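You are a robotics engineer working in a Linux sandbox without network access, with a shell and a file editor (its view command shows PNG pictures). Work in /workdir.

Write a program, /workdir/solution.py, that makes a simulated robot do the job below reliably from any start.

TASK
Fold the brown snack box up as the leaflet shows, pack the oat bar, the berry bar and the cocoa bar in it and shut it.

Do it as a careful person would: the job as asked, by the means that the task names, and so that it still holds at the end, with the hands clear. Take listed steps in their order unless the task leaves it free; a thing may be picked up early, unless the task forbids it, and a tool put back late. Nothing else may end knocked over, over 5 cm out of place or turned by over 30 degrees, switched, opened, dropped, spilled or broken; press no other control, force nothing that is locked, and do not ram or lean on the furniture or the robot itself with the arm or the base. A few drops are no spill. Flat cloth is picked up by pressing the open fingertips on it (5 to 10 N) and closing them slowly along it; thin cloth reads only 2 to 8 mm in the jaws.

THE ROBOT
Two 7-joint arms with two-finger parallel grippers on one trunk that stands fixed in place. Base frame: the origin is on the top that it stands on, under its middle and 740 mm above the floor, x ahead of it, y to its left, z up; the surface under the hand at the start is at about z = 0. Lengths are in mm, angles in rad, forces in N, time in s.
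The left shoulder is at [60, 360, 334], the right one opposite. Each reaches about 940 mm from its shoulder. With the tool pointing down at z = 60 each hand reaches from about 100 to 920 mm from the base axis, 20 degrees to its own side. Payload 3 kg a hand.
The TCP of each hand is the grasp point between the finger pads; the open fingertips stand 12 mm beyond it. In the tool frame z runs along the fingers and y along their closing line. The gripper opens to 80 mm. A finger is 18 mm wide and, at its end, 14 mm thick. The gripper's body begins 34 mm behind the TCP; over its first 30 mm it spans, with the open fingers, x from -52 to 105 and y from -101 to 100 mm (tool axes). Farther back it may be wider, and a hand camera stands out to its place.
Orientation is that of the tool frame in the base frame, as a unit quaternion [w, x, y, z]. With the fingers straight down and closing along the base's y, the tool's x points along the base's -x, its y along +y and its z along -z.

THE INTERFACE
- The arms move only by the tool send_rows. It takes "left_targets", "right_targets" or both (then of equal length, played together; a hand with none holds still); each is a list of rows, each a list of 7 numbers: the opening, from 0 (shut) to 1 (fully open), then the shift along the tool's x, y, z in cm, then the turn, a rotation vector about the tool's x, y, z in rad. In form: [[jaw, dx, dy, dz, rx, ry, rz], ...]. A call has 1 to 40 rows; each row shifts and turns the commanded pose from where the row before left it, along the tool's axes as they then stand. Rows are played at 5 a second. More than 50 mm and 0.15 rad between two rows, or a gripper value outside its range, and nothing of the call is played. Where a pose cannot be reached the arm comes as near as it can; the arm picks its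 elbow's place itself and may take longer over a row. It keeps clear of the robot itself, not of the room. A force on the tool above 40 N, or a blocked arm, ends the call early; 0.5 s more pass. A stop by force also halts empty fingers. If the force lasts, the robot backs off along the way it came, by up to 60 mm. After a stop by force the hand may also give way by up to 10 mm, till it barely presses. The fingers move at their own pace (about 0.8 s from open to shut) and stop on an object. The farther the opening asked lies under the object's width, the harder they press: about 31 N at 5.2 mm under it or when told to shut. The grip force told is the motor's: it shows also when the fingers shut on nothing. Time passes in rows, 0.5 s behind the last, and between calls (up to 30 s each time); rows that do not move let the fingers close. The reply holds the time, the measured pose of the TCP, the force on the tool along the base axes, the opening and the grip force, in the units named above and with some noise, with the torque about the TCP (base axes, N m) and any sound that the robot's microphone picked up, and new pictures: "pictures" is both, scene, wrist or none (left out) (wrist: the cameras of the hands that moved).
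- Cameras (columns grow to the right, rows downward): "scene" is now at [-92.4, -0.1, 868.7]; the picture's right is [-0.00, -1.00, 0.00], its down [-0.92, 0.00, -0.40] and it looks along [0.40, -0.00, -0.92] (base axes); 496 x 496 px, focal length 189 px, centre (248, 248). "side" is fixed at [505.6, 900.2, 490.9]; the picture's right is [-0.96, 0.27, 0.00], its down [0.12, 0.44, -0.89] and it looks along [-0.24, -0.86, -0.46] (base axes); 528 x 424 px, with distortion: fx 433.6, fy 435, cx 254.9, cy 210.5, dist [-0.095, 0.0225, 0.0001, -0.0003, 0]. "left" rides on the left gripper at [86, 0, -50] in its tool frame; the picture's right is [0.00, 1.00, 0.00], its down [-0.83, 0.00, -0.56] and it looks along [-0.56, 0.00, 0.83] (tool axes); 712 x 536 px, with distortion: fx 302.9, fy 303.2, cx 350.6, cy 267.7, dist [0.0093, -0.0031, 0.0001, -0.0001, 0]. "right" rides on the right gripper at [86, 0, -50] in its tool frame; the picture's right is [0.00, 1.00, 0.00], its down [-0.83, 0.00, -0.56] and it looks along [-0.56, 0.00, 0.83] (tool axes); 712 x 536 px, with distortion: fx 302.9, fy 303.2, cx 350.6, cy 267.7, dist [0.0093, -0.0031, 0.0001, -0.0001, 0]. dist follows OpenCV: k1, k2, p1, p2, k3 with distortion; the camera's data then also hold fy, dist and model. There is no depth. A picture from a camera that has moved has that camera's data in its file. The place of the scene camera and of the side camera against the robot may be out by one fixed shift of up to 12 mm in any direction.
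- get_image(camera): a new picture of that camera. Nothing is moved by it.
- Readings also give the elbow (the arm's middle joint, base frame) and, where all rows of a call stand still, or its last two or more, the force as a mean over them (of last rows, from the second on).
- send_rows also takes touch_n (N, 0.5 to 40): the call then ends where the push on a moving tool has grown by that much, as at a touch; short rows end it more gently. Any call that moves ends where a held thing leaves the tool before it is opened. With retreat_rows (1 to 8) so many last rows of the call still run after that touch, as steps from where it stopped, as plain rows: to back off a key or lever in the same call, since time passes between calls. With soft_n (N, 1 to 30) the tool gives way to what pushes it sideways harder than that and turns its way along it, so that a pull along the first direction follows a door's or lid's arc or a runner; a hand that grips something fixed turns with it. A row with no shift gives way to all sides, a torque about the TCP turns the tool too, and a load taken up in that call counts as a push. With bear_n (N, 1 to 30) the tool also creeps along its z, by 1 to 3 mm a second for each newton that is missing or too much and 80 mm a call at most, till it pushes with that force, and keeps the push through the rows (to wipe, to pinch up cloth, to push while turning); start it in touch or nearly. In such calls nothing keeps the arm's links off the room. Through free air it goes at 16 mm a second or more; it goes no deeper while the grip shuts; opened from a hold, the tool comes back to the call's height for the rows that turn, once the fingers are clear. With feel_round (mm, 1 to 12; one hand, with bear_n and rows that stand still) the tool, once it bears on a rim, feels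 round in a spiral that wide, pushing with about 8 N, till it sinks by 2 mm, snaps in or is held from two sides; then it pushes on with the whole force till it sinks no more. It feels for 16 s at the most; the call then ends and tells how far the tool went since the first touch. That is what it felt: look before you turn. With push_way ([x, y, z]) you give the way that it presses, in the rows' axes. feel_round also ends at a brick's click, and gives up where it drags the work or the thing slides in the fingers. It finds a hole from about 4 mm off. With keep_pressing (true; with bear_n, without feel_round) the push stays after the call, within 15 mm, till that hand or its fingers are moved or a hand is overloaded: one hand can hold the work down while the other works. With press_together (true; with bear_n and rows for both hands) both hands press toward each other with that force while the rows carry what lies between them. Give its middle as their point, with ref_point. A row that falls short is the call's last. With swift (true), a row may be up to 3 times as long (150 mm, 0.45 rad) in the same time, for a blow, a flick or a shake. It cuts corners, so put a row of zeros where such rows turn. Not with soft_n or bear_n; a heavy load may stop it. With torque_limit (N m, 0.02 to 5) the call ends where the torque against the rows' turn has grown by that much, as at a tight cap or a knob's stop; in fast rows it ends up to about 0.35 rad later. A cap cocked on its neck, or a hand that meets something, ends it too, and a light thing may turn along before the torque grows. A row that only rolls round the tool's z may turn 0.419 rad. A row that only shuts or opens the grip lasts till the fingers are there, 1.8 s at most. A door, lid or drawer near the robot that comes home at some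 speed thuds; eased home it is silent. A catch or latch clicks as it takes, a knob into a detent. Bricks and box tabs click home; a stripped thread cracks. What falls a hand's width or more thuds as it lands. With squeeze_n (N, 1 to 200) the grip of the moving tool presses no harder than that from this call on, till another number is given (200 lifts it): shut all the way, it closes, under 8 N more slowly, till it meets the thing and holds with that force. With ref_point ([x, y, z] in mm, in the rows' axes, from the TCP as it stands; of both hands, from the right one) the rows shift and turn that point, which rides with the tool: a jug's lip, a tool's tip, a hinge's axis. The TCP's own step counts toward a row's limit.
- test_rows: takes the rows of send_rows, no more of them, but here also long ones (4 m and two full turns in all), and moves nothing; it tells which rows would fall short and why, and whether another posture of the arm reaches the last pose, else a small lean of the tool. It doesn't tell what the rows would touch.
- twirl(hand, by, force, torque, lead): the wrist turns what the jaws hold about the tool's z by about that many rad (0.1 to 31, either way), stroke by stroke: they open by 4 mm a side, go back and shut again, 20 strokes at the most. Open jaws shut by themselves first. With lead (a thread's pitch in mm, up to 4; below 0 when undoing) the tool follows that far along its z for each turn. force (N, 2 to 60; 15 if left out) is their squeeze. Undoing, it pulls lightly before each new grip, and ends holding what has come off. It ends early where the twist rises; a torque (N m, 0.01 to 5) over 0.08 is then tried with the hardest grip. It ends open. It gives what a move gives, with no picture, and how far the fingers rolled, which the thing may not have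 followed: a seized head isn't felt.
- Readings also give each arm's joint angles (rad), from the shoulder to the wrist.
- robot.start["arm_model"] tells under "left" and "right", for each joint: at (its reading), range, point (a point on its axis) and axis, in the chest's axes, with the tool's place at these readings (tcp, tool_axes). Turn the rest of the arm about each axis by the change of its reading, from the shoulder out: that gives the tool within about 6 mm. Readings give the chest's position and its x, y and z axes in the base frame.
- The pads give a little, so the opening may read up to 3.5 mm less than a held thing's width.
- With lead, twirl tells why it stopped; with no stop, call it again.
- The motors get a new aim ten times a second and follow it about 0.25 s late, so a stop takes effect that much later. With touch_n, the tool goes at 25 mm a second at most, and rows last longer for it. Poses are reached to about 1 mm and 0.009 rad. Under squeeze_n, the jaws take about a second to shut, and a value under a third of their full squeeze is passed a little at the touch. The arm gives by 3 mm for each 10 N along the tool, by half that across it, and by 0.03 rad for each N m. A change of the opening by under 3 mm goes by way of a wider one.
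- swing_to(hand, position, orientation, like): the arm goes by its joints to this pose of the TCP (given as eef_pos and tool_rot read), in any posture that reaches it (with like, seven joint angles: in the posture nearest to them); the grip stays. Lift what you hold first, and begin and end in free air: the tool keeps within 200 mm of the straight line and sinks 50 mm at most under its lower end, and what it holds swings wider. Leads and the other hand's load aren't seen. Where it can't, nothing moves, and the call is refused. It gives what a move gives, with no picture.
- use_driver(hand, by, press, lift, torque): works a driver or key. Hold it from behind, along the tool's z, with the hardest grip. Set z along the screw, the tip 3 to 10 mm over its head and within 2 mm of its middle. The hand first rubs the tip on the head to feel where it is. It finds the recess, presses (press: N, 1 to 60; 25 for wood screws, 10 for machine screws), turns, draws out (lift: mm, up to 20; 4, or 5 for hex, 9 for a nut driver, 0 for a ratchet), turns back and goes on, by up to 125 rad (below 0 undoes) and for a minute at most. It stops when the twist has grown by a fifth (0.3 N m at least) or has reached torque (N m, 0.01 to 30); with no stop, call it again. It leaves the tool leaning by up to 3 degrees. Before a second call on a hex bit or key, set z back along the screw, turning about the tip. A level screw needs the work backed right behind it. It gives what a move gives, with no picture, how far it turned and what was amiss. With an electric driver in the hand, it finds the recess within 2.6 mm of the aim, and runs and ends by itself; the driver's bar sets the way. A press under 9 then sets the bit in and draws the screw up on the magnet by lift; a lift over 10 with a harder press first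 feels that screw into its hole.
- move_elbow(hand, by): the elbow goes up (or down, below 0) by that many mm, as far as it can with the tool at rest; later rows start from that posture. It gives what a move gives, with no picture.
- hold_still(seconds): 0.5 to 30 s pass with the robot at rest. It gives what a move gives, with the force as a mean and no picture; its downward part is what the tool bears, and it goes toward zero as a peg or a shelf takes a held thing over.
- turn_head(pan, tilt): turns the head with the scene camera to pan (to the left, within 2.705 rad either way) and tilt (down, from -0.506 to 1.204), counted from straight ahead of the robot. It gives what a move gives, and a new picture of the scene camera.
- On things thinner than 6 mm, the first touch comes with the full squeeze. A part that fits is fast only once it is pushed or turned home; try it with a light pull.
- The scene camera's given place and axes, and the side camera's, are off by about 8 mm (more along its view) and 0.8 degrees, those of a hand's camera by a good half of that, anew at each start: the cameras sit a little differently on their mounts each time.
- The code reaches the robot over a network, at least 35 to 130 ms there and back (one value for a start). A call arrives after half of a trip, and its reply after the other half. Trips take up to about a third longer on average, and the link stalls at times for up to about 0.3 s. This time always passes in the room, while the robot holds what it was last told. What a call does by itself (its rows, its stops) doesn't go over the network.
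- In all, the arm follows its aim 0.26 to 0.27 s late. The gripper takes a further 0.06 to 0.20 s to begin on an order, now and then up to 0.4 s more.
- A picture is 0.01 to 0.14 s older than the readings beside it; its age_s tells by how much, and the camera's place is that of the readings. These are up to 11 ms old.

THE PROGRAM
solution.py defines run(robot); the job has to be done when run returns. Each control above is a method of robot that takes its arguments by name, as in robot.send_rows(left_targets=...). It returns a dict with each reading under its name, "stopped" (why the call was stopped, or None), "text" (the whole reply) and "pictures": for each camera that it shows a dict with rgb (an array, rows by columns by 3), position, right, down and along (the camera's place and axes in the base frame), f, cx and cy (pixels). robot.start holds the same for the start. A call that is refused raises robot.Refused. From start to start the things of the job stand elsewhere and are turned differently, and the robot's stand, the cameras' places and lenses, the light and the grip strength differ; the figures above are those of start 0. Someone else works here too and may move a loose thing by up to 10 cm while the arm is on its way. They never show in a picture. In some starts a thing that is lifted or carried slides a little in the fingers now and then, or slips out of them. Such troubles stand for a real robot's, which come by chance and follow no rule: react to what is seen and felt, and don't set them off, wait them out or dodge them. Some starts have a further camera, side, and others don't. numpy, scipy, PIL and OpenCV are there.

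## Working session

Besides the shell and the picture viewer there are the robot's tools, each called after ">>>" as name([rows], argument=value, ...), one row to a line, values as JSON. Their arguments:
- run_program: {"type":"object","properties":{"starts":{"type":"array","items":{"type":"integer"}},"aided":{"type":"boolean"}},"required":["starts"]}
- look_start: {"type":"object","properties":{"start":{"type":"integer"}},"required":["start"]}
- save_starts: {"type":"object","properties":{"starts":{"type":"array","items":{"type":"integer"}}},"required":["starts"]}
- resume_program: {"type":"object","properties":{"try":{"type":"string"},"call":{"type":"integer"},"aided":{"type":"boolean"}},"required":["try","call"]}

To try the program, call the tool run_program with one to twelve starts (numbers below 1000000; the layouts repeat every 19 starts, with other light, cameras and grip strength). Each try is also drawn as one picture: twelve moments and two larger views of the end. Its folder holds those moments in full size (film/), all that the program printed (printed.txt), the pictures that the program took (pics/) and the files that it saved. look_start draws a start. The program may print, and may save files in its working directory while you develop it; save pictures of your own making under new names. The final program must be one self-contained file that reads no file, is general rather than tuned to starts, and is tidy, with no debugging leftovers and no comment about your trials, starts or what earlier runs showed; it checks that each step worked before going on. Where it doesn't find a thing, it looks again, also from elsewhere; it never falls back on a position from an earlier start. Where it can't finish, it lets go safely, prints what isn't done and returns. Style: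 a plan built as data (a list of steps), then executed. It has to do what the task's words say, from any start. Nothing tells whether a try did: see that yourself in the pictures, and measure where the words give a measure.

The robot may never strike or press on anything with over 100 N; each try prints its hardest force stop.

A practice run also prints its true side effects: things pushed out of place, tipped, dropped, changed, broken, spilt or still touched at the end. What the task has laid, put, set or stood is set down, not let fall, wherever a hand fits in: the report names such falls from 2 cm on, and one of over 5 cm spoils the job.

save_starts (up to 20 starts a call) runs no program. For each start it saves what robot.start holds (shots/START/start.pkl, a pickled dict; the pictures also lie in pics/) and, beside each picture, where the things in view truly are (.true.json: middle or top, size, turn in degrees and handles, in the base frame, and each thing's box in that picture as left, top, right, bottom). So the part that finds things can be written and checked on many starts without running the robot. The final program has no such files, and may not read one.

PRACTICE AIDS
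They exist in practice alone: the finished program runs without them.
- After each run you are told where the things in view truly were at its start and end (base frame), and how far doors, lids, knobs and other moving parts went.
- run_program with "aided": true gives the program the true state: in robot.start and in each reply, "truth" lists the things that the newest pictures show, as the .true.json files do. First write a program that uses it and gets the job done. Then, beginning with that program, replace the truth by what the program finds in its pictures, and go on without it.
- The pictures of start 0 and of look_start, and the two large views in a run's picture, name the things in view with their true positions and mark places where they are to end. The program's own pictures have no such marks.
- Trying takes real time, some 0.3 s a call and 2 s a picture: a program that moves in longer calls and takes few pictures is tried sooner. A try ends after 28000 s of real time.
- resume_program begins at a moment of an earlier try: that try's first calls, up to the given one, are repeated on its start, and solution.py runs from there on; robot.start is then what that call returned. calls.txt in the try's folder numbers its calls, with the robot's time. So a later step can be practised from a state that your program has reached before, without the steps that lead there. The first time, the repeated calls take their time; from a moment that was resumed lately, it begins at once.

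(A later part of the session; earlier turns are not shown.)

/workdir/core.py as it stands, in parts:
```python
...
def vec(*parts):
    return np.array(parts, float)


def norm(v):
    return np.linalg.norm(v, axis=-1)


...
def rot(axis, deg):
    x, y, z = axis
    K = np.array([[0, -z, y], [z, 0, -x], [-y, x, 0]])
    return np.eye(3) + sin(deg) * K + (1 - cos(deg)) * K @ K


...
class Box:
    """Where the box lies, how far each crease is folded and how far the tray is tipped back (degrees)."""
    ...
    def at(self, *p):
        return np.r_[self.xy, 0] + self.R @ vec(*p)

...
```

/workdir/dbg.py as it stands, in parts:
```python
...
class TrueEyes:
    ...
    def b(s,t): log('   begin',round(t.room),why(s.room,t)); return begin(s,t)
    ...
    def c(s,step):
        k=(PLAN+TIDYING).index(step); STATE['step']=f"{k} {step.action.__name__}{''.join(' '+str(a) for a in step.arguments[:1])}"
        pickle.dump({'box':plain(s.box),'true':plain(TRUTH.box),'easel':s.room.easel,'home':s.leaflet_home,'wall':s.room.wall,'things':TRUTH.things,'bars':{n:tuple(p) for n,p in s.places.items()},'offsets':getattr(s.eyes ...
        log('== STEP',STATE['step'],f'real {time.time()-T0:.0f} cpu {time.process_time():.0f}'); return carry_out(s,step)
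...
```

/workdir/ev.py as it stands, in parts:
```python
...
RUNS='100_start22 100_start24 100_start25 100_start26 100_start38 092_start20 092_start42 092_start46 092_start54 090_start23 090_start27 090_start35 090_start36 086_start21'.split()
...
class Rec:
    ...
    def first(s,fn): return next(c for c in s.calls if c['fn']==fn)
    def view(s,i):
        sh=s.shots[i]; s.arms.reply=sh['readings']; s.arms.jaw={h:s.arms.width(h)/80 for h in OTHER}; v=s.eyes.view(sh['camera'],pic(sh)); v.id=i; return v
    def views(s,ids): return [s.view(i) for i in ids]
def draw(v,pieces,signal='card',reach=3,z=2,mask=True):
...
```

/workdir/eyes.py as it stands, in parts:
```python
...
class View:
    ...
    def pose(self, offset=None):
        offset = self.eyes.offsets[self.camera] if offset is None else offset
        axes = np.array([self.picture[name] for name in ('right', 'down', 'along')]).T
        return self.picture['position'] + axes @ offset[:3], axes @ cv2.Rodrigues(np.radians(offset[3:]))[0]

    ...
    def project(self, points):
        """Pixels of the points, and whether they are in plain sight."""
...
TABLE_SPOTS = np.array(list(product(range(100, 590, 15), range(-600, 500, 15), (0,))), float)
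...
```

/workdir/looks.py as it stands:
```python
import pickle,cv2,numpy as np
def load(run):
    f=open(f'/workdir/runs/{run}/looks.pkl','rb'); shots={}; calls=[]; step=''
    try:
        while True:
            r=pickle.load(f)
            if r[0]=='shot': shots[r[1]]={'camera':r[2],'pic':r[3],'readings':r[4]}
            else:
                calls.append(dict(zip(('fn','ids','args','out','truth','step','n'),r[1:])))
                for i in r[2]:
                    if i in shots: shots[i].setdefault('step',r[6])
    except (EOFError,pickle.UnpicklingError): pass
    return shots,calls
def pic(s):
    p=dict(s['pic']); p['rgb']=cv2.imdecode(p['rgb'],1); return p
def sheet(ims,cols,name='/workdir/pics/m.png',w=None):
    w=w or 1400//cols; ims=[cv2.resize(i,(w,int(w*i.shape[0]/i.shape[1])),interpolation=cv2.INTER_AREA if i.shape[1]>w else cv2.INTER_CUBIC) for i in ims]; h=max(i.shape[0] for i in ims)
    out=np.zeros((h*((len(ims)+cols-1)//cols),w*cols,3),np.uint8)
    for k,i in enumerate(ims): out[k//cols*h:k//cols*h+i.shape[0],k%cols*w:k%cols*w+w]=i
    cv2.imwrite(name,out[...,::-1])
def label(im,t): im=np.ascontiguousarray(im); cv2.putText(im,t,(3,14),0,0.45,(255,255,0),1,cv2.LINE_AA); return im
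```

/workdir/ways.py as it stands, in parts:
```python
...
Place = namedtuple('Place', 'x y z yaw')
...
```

View /workdir/start0/pics/000_scene.png

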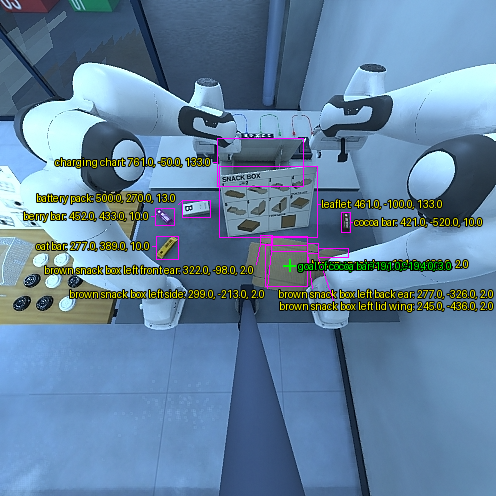

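```bash
cd /workdir && export OMP_NUM_THREADS=1 && cat > t.py <<'E'
from ev import *
ims=[]
for run in RUNS:
    r=Rec(run); c=r.first('find_leaflet'); V=r.views(c['ids'])
    print(run,[(c['fn'][5:9] if c['fn']!='calibrate' else 'cal',c['ids']) for c in r.calls if c['fn'] in('find_leaflet','calibrate')])
    ims.append(label(V[0].picture['rgb'][120:340,80:416].copy(),run))
sheet(ims[:12],3,w=560)
E
python3 t.py
```

```text
100_start22 [('leaf', [1, 2, 3]), ('leaf', [4, 5]), ('leaf', [6, 7]), ('leaf', [11, 12]), ('leaf', [13, 14, 15]), ('leaf', [16, 17]), ('leaf', [18, 19]), ('cal', [20, 21, 22, 23, 24, 25, 26, 27, 28, 29, 30]), ('leaf', [161, 162]), ('leaf', [163, 164, 165])]
100_start24 [('leaf', [1, 2, 3]), ('leaf', [4, 5]), ('leaf', [6, 7, 8]), ('cal', [9, 10, 11, 12, 13, 14, 15, 16]), ('leaf', [155, 156]), ('leaf', [157, 158, 159]), ('leaf', [160, 161]), ('leaf', [162, 163]), ('leaf', [164, 165]), ('leaf', [166, 167]), ('leaf', [168, 169, 170])]
100_start25 [('leaf', [1, 2, 3]), ('leaf', [4, 5]), ('leaf', [6, 7, 8]), ('cal', [9, 10, 11, 12, 13, 14, 15, 16]), ('leaf', [156, 157]), ('leaf', [158, 159, 160]), ('leaf', [161, 162]), ('leaf', [163, 164, 165]), ('leaf', [166, 167]), ('leaf', [168, 169, 170]), ('leaf', [171, 172]), ('leaf', [173, 174, 175]), ('leaf', [176, 177]), ('leaf', [178, 179, 180]), ('leaf', [181, 182]), ('leaf', [183, 184, 185]), ('leaf', [186, 187]), ('leaf', [188, 189, 190]), ('leaf', [191, 192]), ('leaf', [193, 194, 195]), ('leaf', [196, 197]), ('leaf', [198, 199, 200]), ('leaf', [201, 202]), ('leaf', [203, 204, 205]), ('leaf', [206, 207]), ('leaf', [208, 209, 210]), ('leaf', [211, 212]), ('leaf', [213, 214, 215]), ('leaf', [216, 217]), ('leaf', [218, 219, 220]), ('leaf', [221, 222]), ('leaf', [223, 224, 225]), ('leaf', [226, 227]), ('leaf', [228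, 229, 230]), ('leaf', [231, 232]), ('leaf', [233, 234, 235]), ('leaf', [236, 237]), ('leaf', [238, 239, 240]), ('leaf', [241, 242]), ('leaf', [243, 244, 245]), ('leaf', [246, 247]), ('leaf', [248, 249, 250]), ('leaf', [251, 252]), ('leaf', [253, 254, 255]), ('leaf', [256, 257]), ('leaf', [258, 259, 260]), ('leaf', [261, 262]), ('leaf', [263, 264, 265]), ('leaf', [266, 267]), ('leaf', [268, 269, 270]), ('leaf', [271, 272]), ('leaf', [273, 274, 275]), ('leaf', [276, 277]), ('leaf', [278, 279, 280])]
100_start26 [('leaf', [1, 2, 3]), ('leaf', [4, 5]), ('leaf', [6, 7, 8]), ('cal', [9, 10, 11, 12, 13, 14, 15, 16])]
100_start38 [('leaf', [1, 2, 3]), ('leaf', [4, 5]), ('leaf', [6, 7, 8]), ('cal', [9, 10, 11, 12, 13, 14, 15, 16])]
092_start20 [('leaf', [1, 2, 3]), ('leaf', [4, 5]), ('leaf', [9, 10]), ('leaf', [11, 12, 13]), ('leaf', [14, 15]), ('cal', [16, 17, 18, 19, 20, 21, 22, 23, 24])]
092_start42 [('leaf', [1, 2, 3]), ('leaf', [4, 5]), ('leaf', [6, 7]), ('cal', [11, 12, 13, 14, 15, 16, 17, 18])]
092_start46 [('leaf', [1, 2, 3]), ('leaf', [4, 5]), ('leaf', [6, 7, 8]), ('leaf', [9, 10]), ('leaf', [11, 12]), ('cal', [13, 14, 15, 16, 17, 18, 19, 20, 21, 22, 23])]
092_start54 [('leaf', [1, 2, 3]), ('leaf', [4, 5]), ('leaf', [6, 7]), ('leaf', [8, 9]), ('leaf', [13, 14]), ('leaf', [15, 16, 17]), ('leaf', [18, 19]), ('leaf', [20, 21]), ('leaf', [22, 23]), ('cal', [24, 25, 26, 27, 28, 29, 30, 31, 32, 33])]
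090_start23 [('leaf', [1, 2, 3]), ('leaf', [4, 5]), ('leaf', [6, 7]), ('cal', [11, 12, 13, 14, 15, 16, 17, 18])]
090_start27 [('leaf', [1, 2, 3]), ('leaf', [4, 5]), ('leaf', [6, 7, 8]), ('leaf', [9, 10]), ('leaf', [11, 12]), ('cal', [13, 14, 15, 16, 17, 18, 19, 20, 21, 22, 23])]
090_start35 [('leaf', [1, 2, 3]), ('leaf', [4, 5]), ('leaf', [6, 7]), ('leaf', [8, 9]), ('leaf', [13, 14]), ('leaf', [15, 16, 17]), ('leaf', [18, 19]), ('leaf', [20, 21]), ('leaf', [22, 23]), ('cal', [24, 25, 26, 27, 28, 29, 30, 31, 32, 33])]
090_start36 [('leaf', [1, 2, 3]), ('leaf', [4, 5]), ('leaf', [6, 7, 8]), ('cal', [9, 10, 11, 12, 13, 14, 15, 16, 17])]
086_start21 [('leaf', [1, 2, 3]), ('leaf', [4, 5]), ('leaf', [6, 7, 8]), ('cal', [9, 10, 11, 12, 13, 14, 15, 16])]
```

View /workdir/pics/m.png

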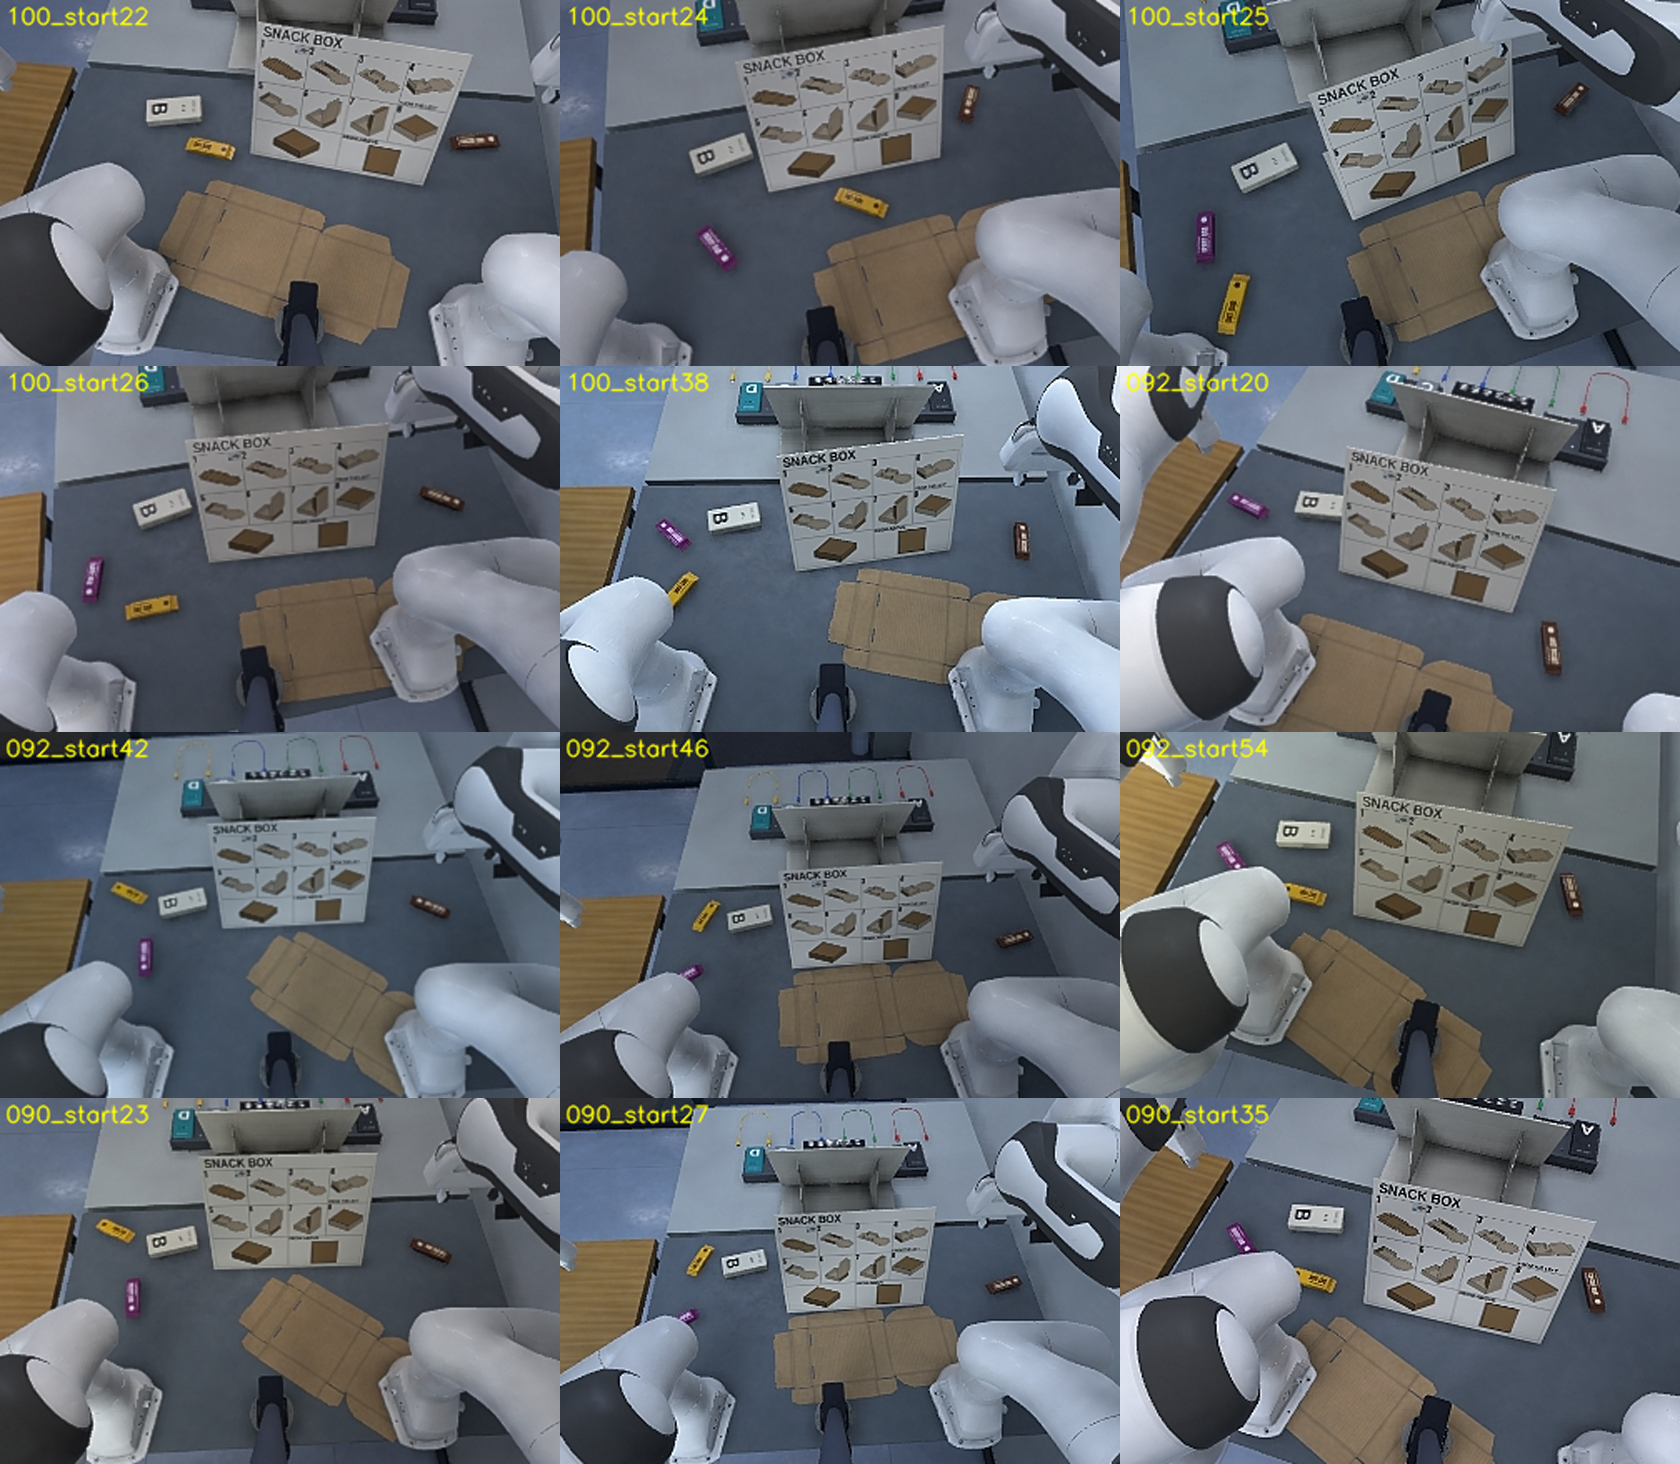

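```bash
cd /workdir && export OMP_NUM_THREADS=1 && cat > t.py <<'E'
from ev import *
ims=[]
for run,ids in (('100_start24',[1,2,3,4,5,6,155,156,157]),('092_start54',[1,2,3])):
    r=Rec(run)
    for v in r.views(ids): ims.append(draw(v,None,z=1))
sheet(ims[:12],3,w=540)
E
python3 t.py; grep -n -i -o '"name": "leaflet"[^}]*' shots/*/pics/000_scene.true.json | cut -c1-170 | head -20
```

```text
shots/0/pics/000_scene.true.json:1:"name": "leaflet", "centre": [461.0, -100.0, 133.0], "size": [420.0, 193.0, 265.0], "yaw": -82.0, "tilt": 0, "foot_top_z": [0.0, 265.0]
shots/1/pics/000_scene.true.json:1:"name": "leaflet", "centre": [402.0, 109.0, 133.0], "size": [420.0, 193.0, 265.0], "yaw": -86.0, "tilt": 0, "foot_top_z": [0.0, 265.0],
shots/10/pics/000_scene.true.json:1:"name": "leaflet", "centre": [462.0, 45.0, 133.0], "size": [420.0, 193.0, 265.0], "yaw": -83.0, "tilt": 0, "foot_top_z": [0.0, 265.0],
shots/11/pics/000_scene.true.json:1:"name": "leaflet", "centre": [478.0, 29.0, 133.0], "size": [420.0, 193.0, 265.0], "yaw": -81.0, "tilt": 0, "foot_top_z": [0.0, 265.0],
shots/12/pics/000_scene.true.json:1:"name": "leaflet", "centre": [493.0, -141.0, 133.0], "size": [420.0, 193.0, 265.0], "yaw": -95.0, "tilt": 0, "foot_top_z": [0.0, 265.0
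shots/13/pics/000_scene.true.json:1:"name": "leaflet", "centre": [383.0, -141.0, 133.0], "size": [420.0, 193.0, 265.0], "yaw": -97.0, "tilt": 0, "foot_top_z": [0.0, 265.0
shots/14/pics/000_scene.true.json:1:"name": "leaflet", "centre": [434.0, 100.0, 133.0], "size": [420.0, 193.0, 265.0], "yaw": -92.0, "tilt": 0, "foot_top_z": [0.0, 265.0]
shots/15/pics/000_scene.true.json:1:"name": "leaflet", "centre": [430.0, 77.0, 133.0], "size": [420.0, 193.0, 265.0], "yaw": -93.0, "tilt": 0, "foot_top_z": [0.0, 265.0],
shots/16/pics/000_scene.true.json:1:"name": "leaflet", "centre": [366.0, 21.0, 133.0], "size": [420.0, 193.0, 265.0], "yaw": -87.0, "tilt": 0, "foot_top_z": [0.0, 265.0],
shots/17/pics/000_scene.true.json:1:"name": "leaflet", "centre": [503.0, -212.0, 133.0], "size": [420.0, 193.0, 265.0], "yaw": -86.0, "tilt": 0, "foot_top_z": [0.0, 265.0
shots/18/pics/000_scene.true.json:1:"name": "leaflet", "centre": [514.0, -160.0, 133.0], "size": [420.0, 193.0, 265.0], "yaw": -90.0, "tilt": 0, "foot_top_z": [0.0, 265.0
shots/2/pics/000_scene.true.json:1:"name": "leaflet", "centre": [477.0, -139.0, 133.0], "size": [420.0, 193.0, 265.0], "yaw": -93.0, "tilt": 0, "foot_top_z": [0.0, 265.0]
shots/3/pics/000_scene.true.json:1:"name": "leaflet", "centre": [473.0, -60.0, 133.0], "size": [420.0, 193.0, 265.0], "yaw": -96.0, "tilt": 0, "foot_top_z": [0.0, 265.0],
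shots/4/pics/000_scene.true.json:1:"name": "leaflet", "centre": [500.0, -63.0, 133.0], "size": [420.0, 193.0, 265.0], "yaw": -91.0, "tilt": 0, "foot_top_z": [0.0, 265.0],
shots/5/pics/000_scene.true.json:1:"name": "leaflet", "centre": [484.0, -136.0, 133.0], "size": [420.0, 193.0, 265.0], "yaw": -88.0, "tilt": 0, "foot_top_z": [0.0, 265.0]
shots/6/pics/000_scene.true.json:1:"name": "leaflet", "centre": [388.0, -236.0, 133.0], "size": [420.0, 193.0, 265.0], "yaw": -83.0, "tilt": 0, "foot_top_z": [0.0, 265.0]
shots/7/pics/000_scene.true.json:1:"name": "leaflet", "centre": [405.0, -145.0, 133.0], "size": [420.0, 193.0, 265.0], "yaw": -94.0, "tilt": 0, "foot_top_z": [0.0, 265.0]
shots/8/pics/000_scene.true.json:1:"name": "leaflet", "centre": [415.0, -79.0, 133.0], "size": [420.0, 193.0, 265.0], "yaw": -89.0, "tilt": 0, "foot_top_z": [0.0, 265.0],
shots/9/pics/000_scene.true.json:1:"name": "leaflet", "centre": [450.0, -187.0, 133.0], "size": [420.0, 193.0, 265.0], "yaw": -89.0, "tilt": 0, "foot_top_z": [0.0, 265.0]
```

View /workdir/pics/m.png

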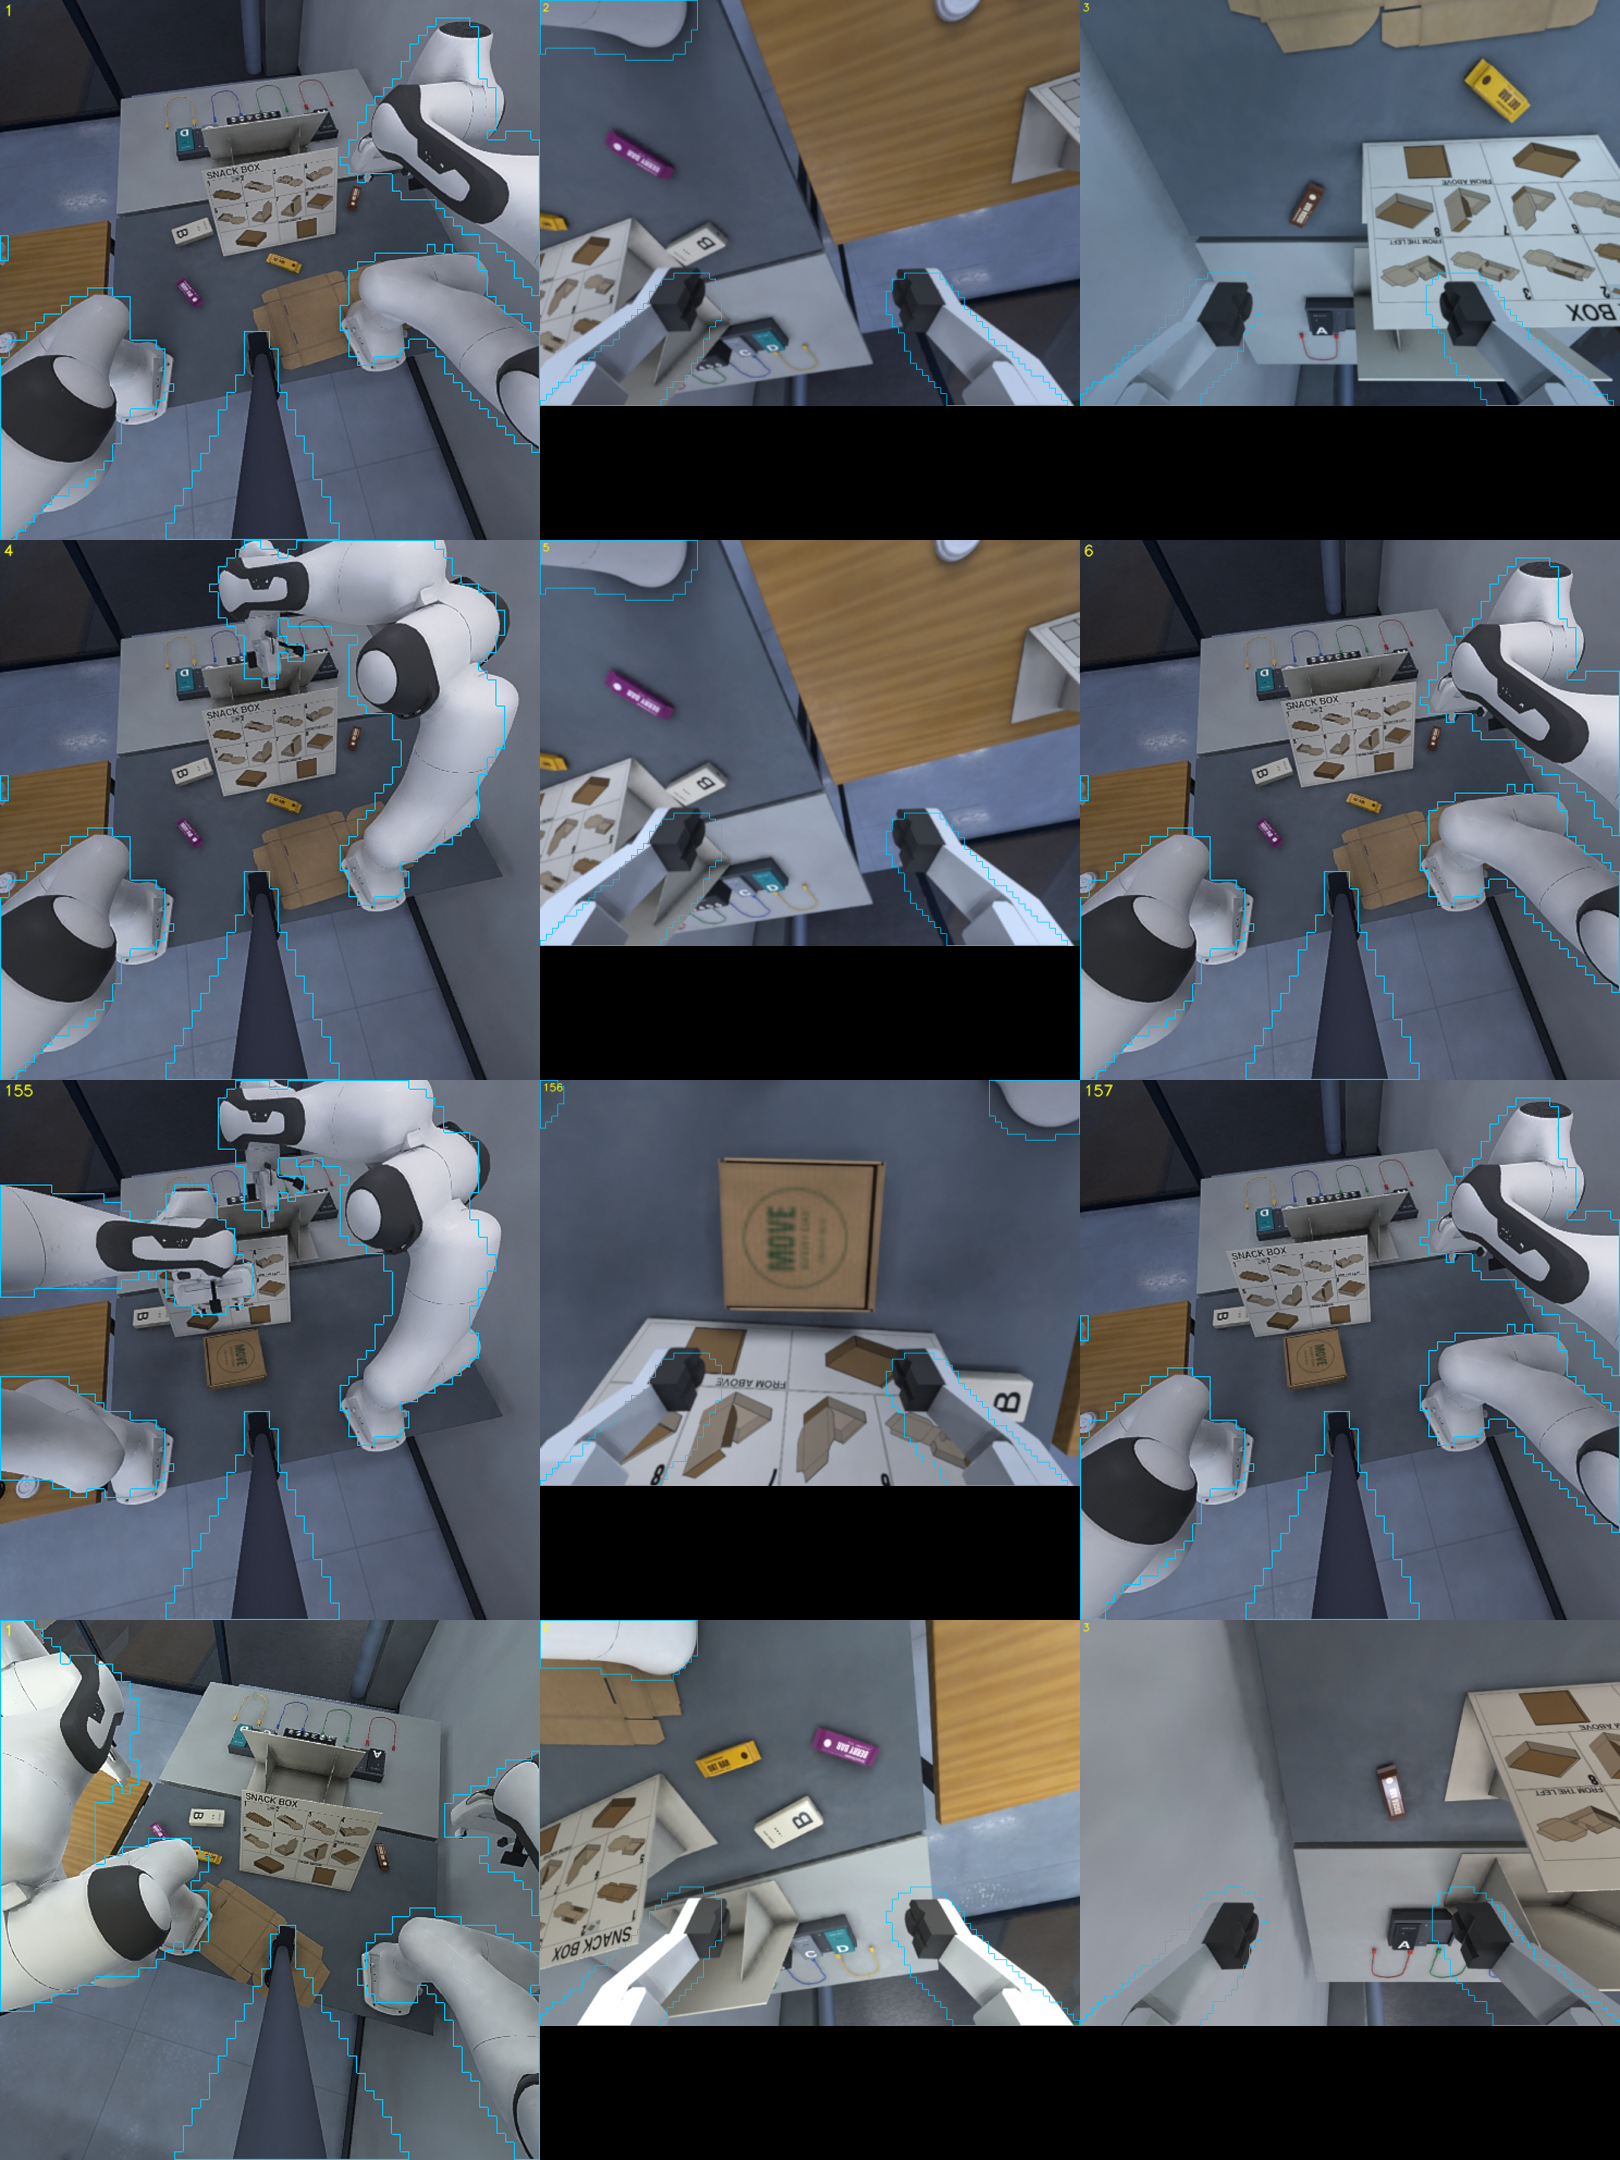

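```bash
cd /workdir && export OMP_NUM_THREADS=1 && cat > t.py <<'E'
from ev import *
OFF=pickle.load(open('off.pkl','rb'))
ims=[]
for run in ('100_start24','100_start38','092_start54'):
    r=Rec(run); r.eyes.offsets=OFF[run]; n=0
    for c in r.calls:
        if c['fn']=='find_bar' and len(c['ids'])==1 and c['out']:
            v=r.view(c['ids'][0]); name=c['args'][0]; p=Place(*c['truth']['bars'][name][0])
            px,seen=v.project(vec(p.x,p.y,10)[None]); d=norm(v.pose()[0]-vec(p.x,p.y,10)); h=int(85*v.focal[0]/d)
            z=400/(2*h); M=np.float32([[z,0,200-z*px[0,0]],[0,z,200-z*px[0,1]]])
            im=cv2.warpAffine(v.picture['rgb'],M,(400,400),flags=cv2.INTER_CUBIC)
            C=np.array(list(product((-60,60),(-18,18),(0,19))))@rot(Z,p.yaw).T+p[:3]
            for q in v.project(C)[0]: cv2.circle(im,tuple(np.int32(q*z+M[:,2])),2,(0,255,0),-1)
            if n<8: ims.append(label(im,f"{run[-2:]} {v.id} {name} d{d:.0f}")); n+=1
sheet(ims[:20],5,w=330)
E
python3 t.py
```

```text
(no output)
```

View /workdir/pics/m.png

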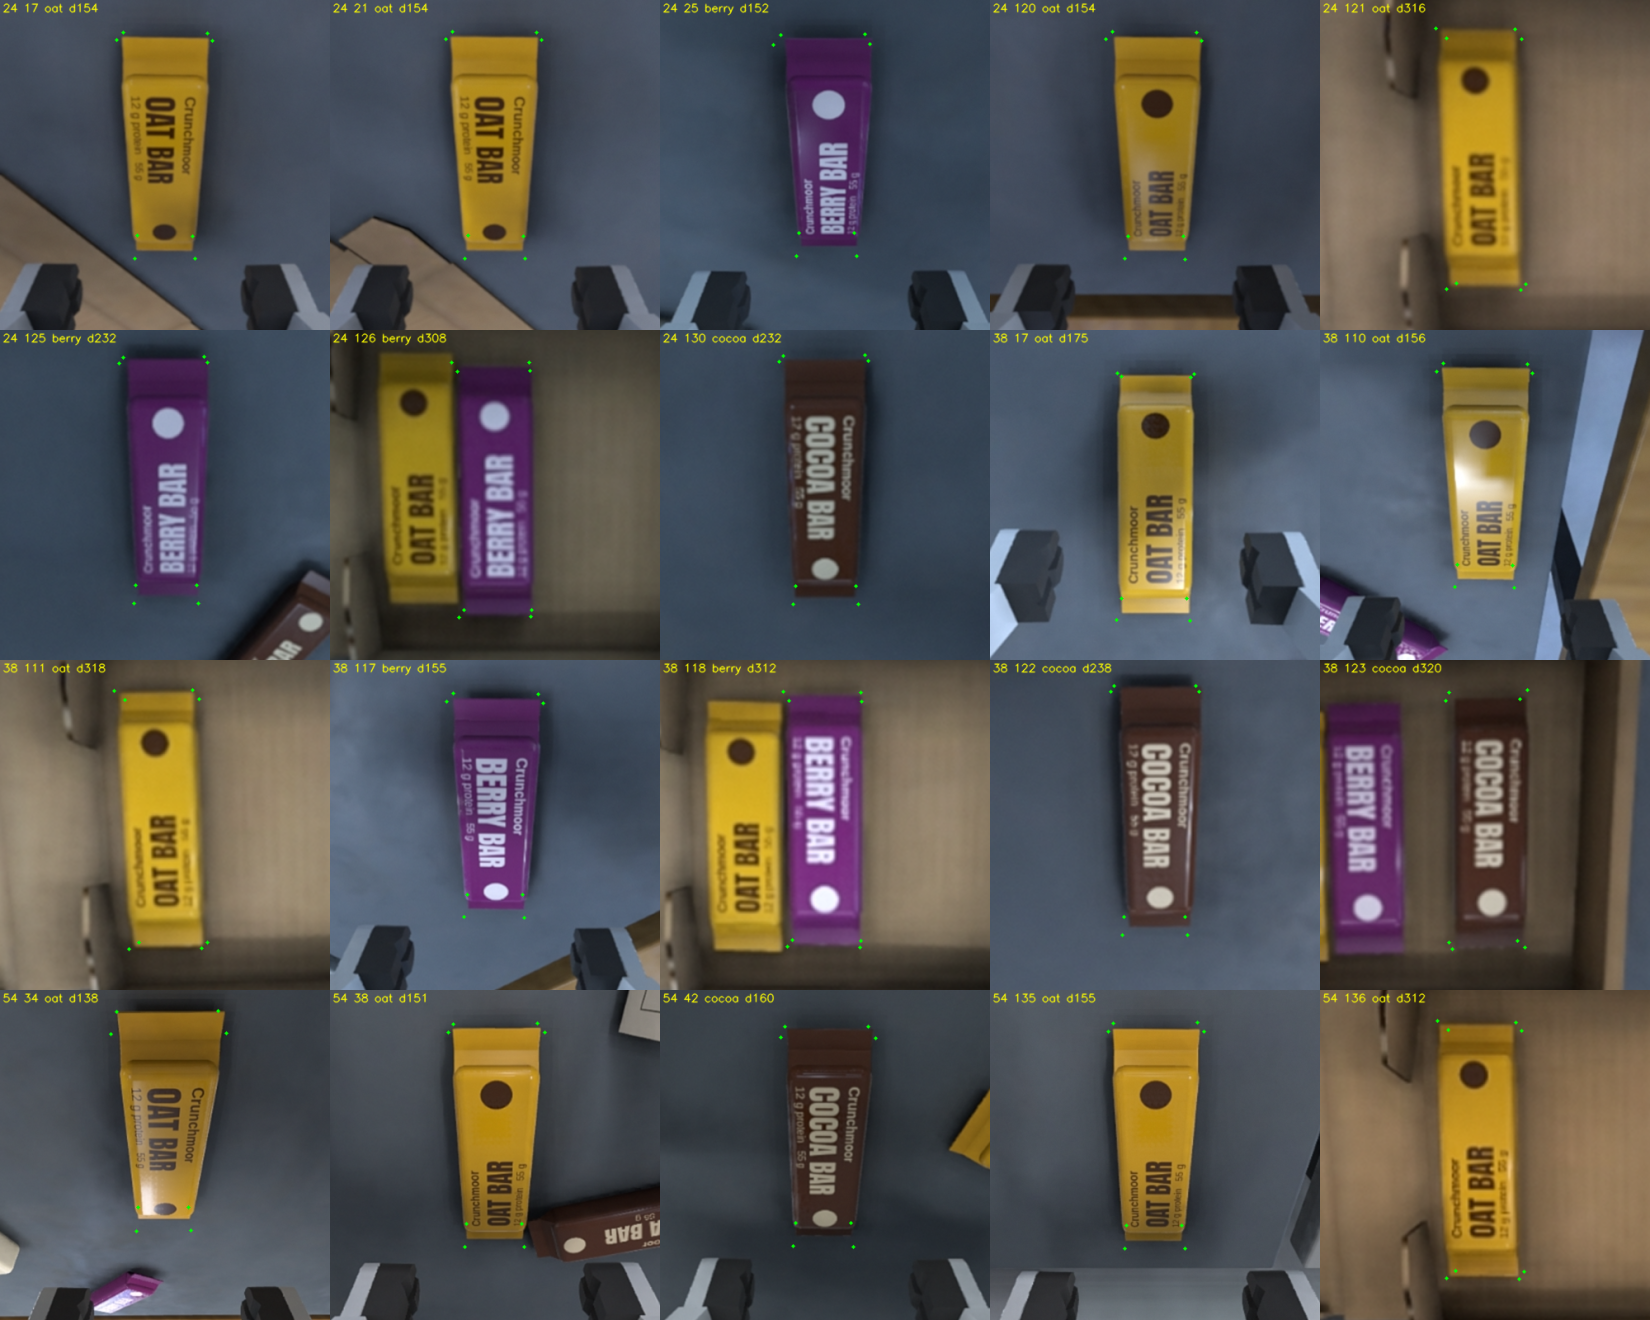

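```bash
cd /workdir && export OMP_NUM_THREADS=1 && cat > t.py <<'E'
from ev import *
OFF=pickle.load(open('off.pkl','rb'))
def tab(v):
    pixels, seen = v.project(TABLE_SPOTS); column, row = pixels[seen].astype(int).T
    C=np.c_[v.chroma[row,column],v.shade[row,column]]; ok=norm(C[:,:2]-v.eyes.table[v.camera])<0.06
    return np.median(C[ok],0) if ok.sum()>10 else None
S={}
for run in RUNS:
    r=Rec(run); r.eyes.offsets=OFF[run]; done=set(); T0={}
    for v in r.views(r.first('find_leaflet')['ids']): T0[v.camera]=tab(v)
    for c in r.calls:
        for i in c['ids']:
            if i in done or (i>45 and c['fn']!='find_bar'): continue
            done.add(i); v=r.view(i); T=T0[v.camera]; t=tab(v); b=Box(**c['truth']['box']); xy,yaw=c['truth']['easel']
            if t is not None: S.setdefault(('table',v.camera[0]),[]).append(t-T)
            P={n:np.array(list(product(np.linspace(-54,54,12),(-13,-6,6,13),(15,))))@rot(Z,p[3]).T+p[:3] for n,(p,tl) in c['truth']['bars'].items()}
            P['card']=np.array([b.at(u,w,3) for u in (-50,0,50) for w in np.linspace(-60,60,7)])
            P['leaf']=np.array([(-96.5+.477*s,y,.879*s) for s in (5,15,285,295) for y in np.linspace(-200,200,12)])@rot(Z,yaw).T+np.r_[xy,0]
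            for n,p in P.items():
                px,seen=v.project(p)
                if seen.mean()>.8:
                    col,row=px[seen].round().astype(int).T; C=np.median(np.c_[v.chroma[row,col],v.shade[row,col]],0)-T
                    if norm(C[:2])>0.08: S.setdefault((n,v.camera[0]),[]).append(C)
for k in sorted(S):
    A=np.array(S[k]); print(k,len(A),*[np.percentile(A[:,j],(5,25,50,75,95)) for j in range(3)])
pickle.dump(S,open('cols.pkl','wb'))
E
python3 t.py
```

```text
('berry', 'l') 117 [0.39 0.62 0.68 0.77 0.87] [0.2  0.41 0.47 0.53 0.63] [-0.2  -0.08 -0.01  0.08  0.29]
('berry', 'r') 33 [0.44 0.55 0.65 0.74 0.85] [0.25 0.32 0.41 0.5  0.59] [-0.3  -0.1  -0.02  0.03  0.1 ]
('berry', 's') 120 [0.33 0.47 0.5  0.54 0.61] [0.1  0.28 0.3  0.35 0.41] [-0.17 -0.03  0.07  0.18  0.37]
('card', 'l') 195 [0.25 0.26 0.26 0.27 0.28] [-0.37 -0.36 -0.36 -0.35 -0.34] [-0.1   0.02  0.11  0.19  0.27]
('card', 'r') 80 [0.25 0.26 0.26 0.27 0.36] [-0.37 -0.36 -0.36 -0.35 -0.34] [-0.23  0.1   0.19  0.25  0.33]
('card', 's') 154 [0.25 0.26 0.26 0.27 0.27] [-0.37 -0.36 -0.36 -0.36 -0.35] [0.08 0.13 0.2  0.24 0.31]
('cocoa', 'l') 20 [0.28 0.37 0.38 0.44 0.49] [-0.27 -0.24 -0.22 -0.21 -0.16] [-0.69 -0.5  -0.24 -0.1  -0.04]
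('cocoa', 'r') 124 [0.17 0.36 0.41 0.44 0.48] [-0.3  -0.27 -0.26 -0.24 -0.08] [-0.57 -0.44 -0.34 -0.22  0.37]
('cocoa', 's') 189 [0.28 0.3  0.32 0.33 0.37] [-0.25 -0.24 -0.23 -0.22 -0.2 ] [-0.44 -0.36 -0.28 -0.23 -0.15]
('leaf', 'l') 1 [0.1 0.1 0.1 0.1 0.1] [-0.13 -0.13 -0.13 -0.13 -0.13] [0.38 0.38 0.38 0.38 0.38]
('leaf', 'r') 16 [0.08 0.09 0.1  0.1  0.11] [-0.14 -0.13 -0.13 -0.11 -0.11] [0.24 0.4  0.48 0.66 0.74]
('leaf', 's') 133 [0.08 0.09 0.1  0.11 0.11] [-0.15 -0.14 -0.13 -0.12 -0.11] [0.18 0.38 0.5  0.58 0.62]
('oat', 'l') 128 [0.31 0.34 0.34 0.35 0.37] [-1.52 -1.35 -1.23 -1.08 -0.77] [-0.13  0.03  0.11  0.22  0.37]
('oat', 'r') 47 [0.32 0.34 0.35 0.36 0.37] [-1.53 -1.33 -1.15 -0.83 -0.67] [-0.13 -0.03  0.06  0.14  0.26]
('oat', 's') 126 [0.3  0.31 0.33 0.34 0.35] [-1.2  -1.13 -1.03 -0.91 -0.63] [0.11 0.17 0.22 0.3  0.46]
('table', 'l') 314 [-0.01 -0.   -0.    0.    0.01] [-0.01 -0.    0.    0.    0.01] [-0.19 -0.08 -0.03  0.01  0.09]
('table', 'r') 223 [-0.01 -0.   -0.    0.    0.  ] [-0.   -0.    0.    0.    0.01] [-0.16 -0.06 -0.    0.05  0.12]
('table', 's') 191 [-0. -0. -0.  0.  0.] [-0. -0.  0.  0.  0.] [-0.06 -0.02 -0.    0.    0.03]
```

```bash
cd /workdir && export OMP_NUM_THREADS=1 && cat > t.py <<'E'
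from ev import *
OFF=pickle.load(open('off.pkl','rb'))
G=np.dstack(np.meshgrid(np.arange(800,-100,-5),np.arange(900,-1000,-5),[0.],indexing='ij'))
ims=[]
for run in ('100_start22','100_start24','100_start25','100_start38','092_start54','092_start20'):
    r=Rec(run); c=r.first('find_leaflet'); V=r.views(c['ids']); by=r.calls[-1]['truth']['bars'].get('battery')
    w=[c for c in r.calls if c['fn']=='find_wall']; w=w[0]['out'] if w else None
    for v in (V[0],V[2]):
        px,seen=v.project(G); C=cv2.remap(np.dstack([v.chroma,v.shade]),px,None,1); ok=seen&(norm(C[...,:2]-r.eyes.table[v.camera])<.04)&(G[...,0]<590)&(np.abs(G[...,1])<500)
        T=np.r_[r.eyes.table[v.camera],np.median(C[ok][:,2])]; D=C-T
        im=np.uint8(np.clip(128+np.dstack([D[...,0]*600,D[...,2]*250,D[...,1]*600]),0,255))*seen[...,None]
        rgb=cv2.remap(v.picture['rgb'],px,None,1)
        if w: cv2.line(im,(int((900-w)/5),0),(int((900-w)/5),20),(255,0,0),1)
        ims+=[label(rgb,run),im]
sheet(ims,4,w=420)
E
python3 t.py
```

```text
(no output)
```

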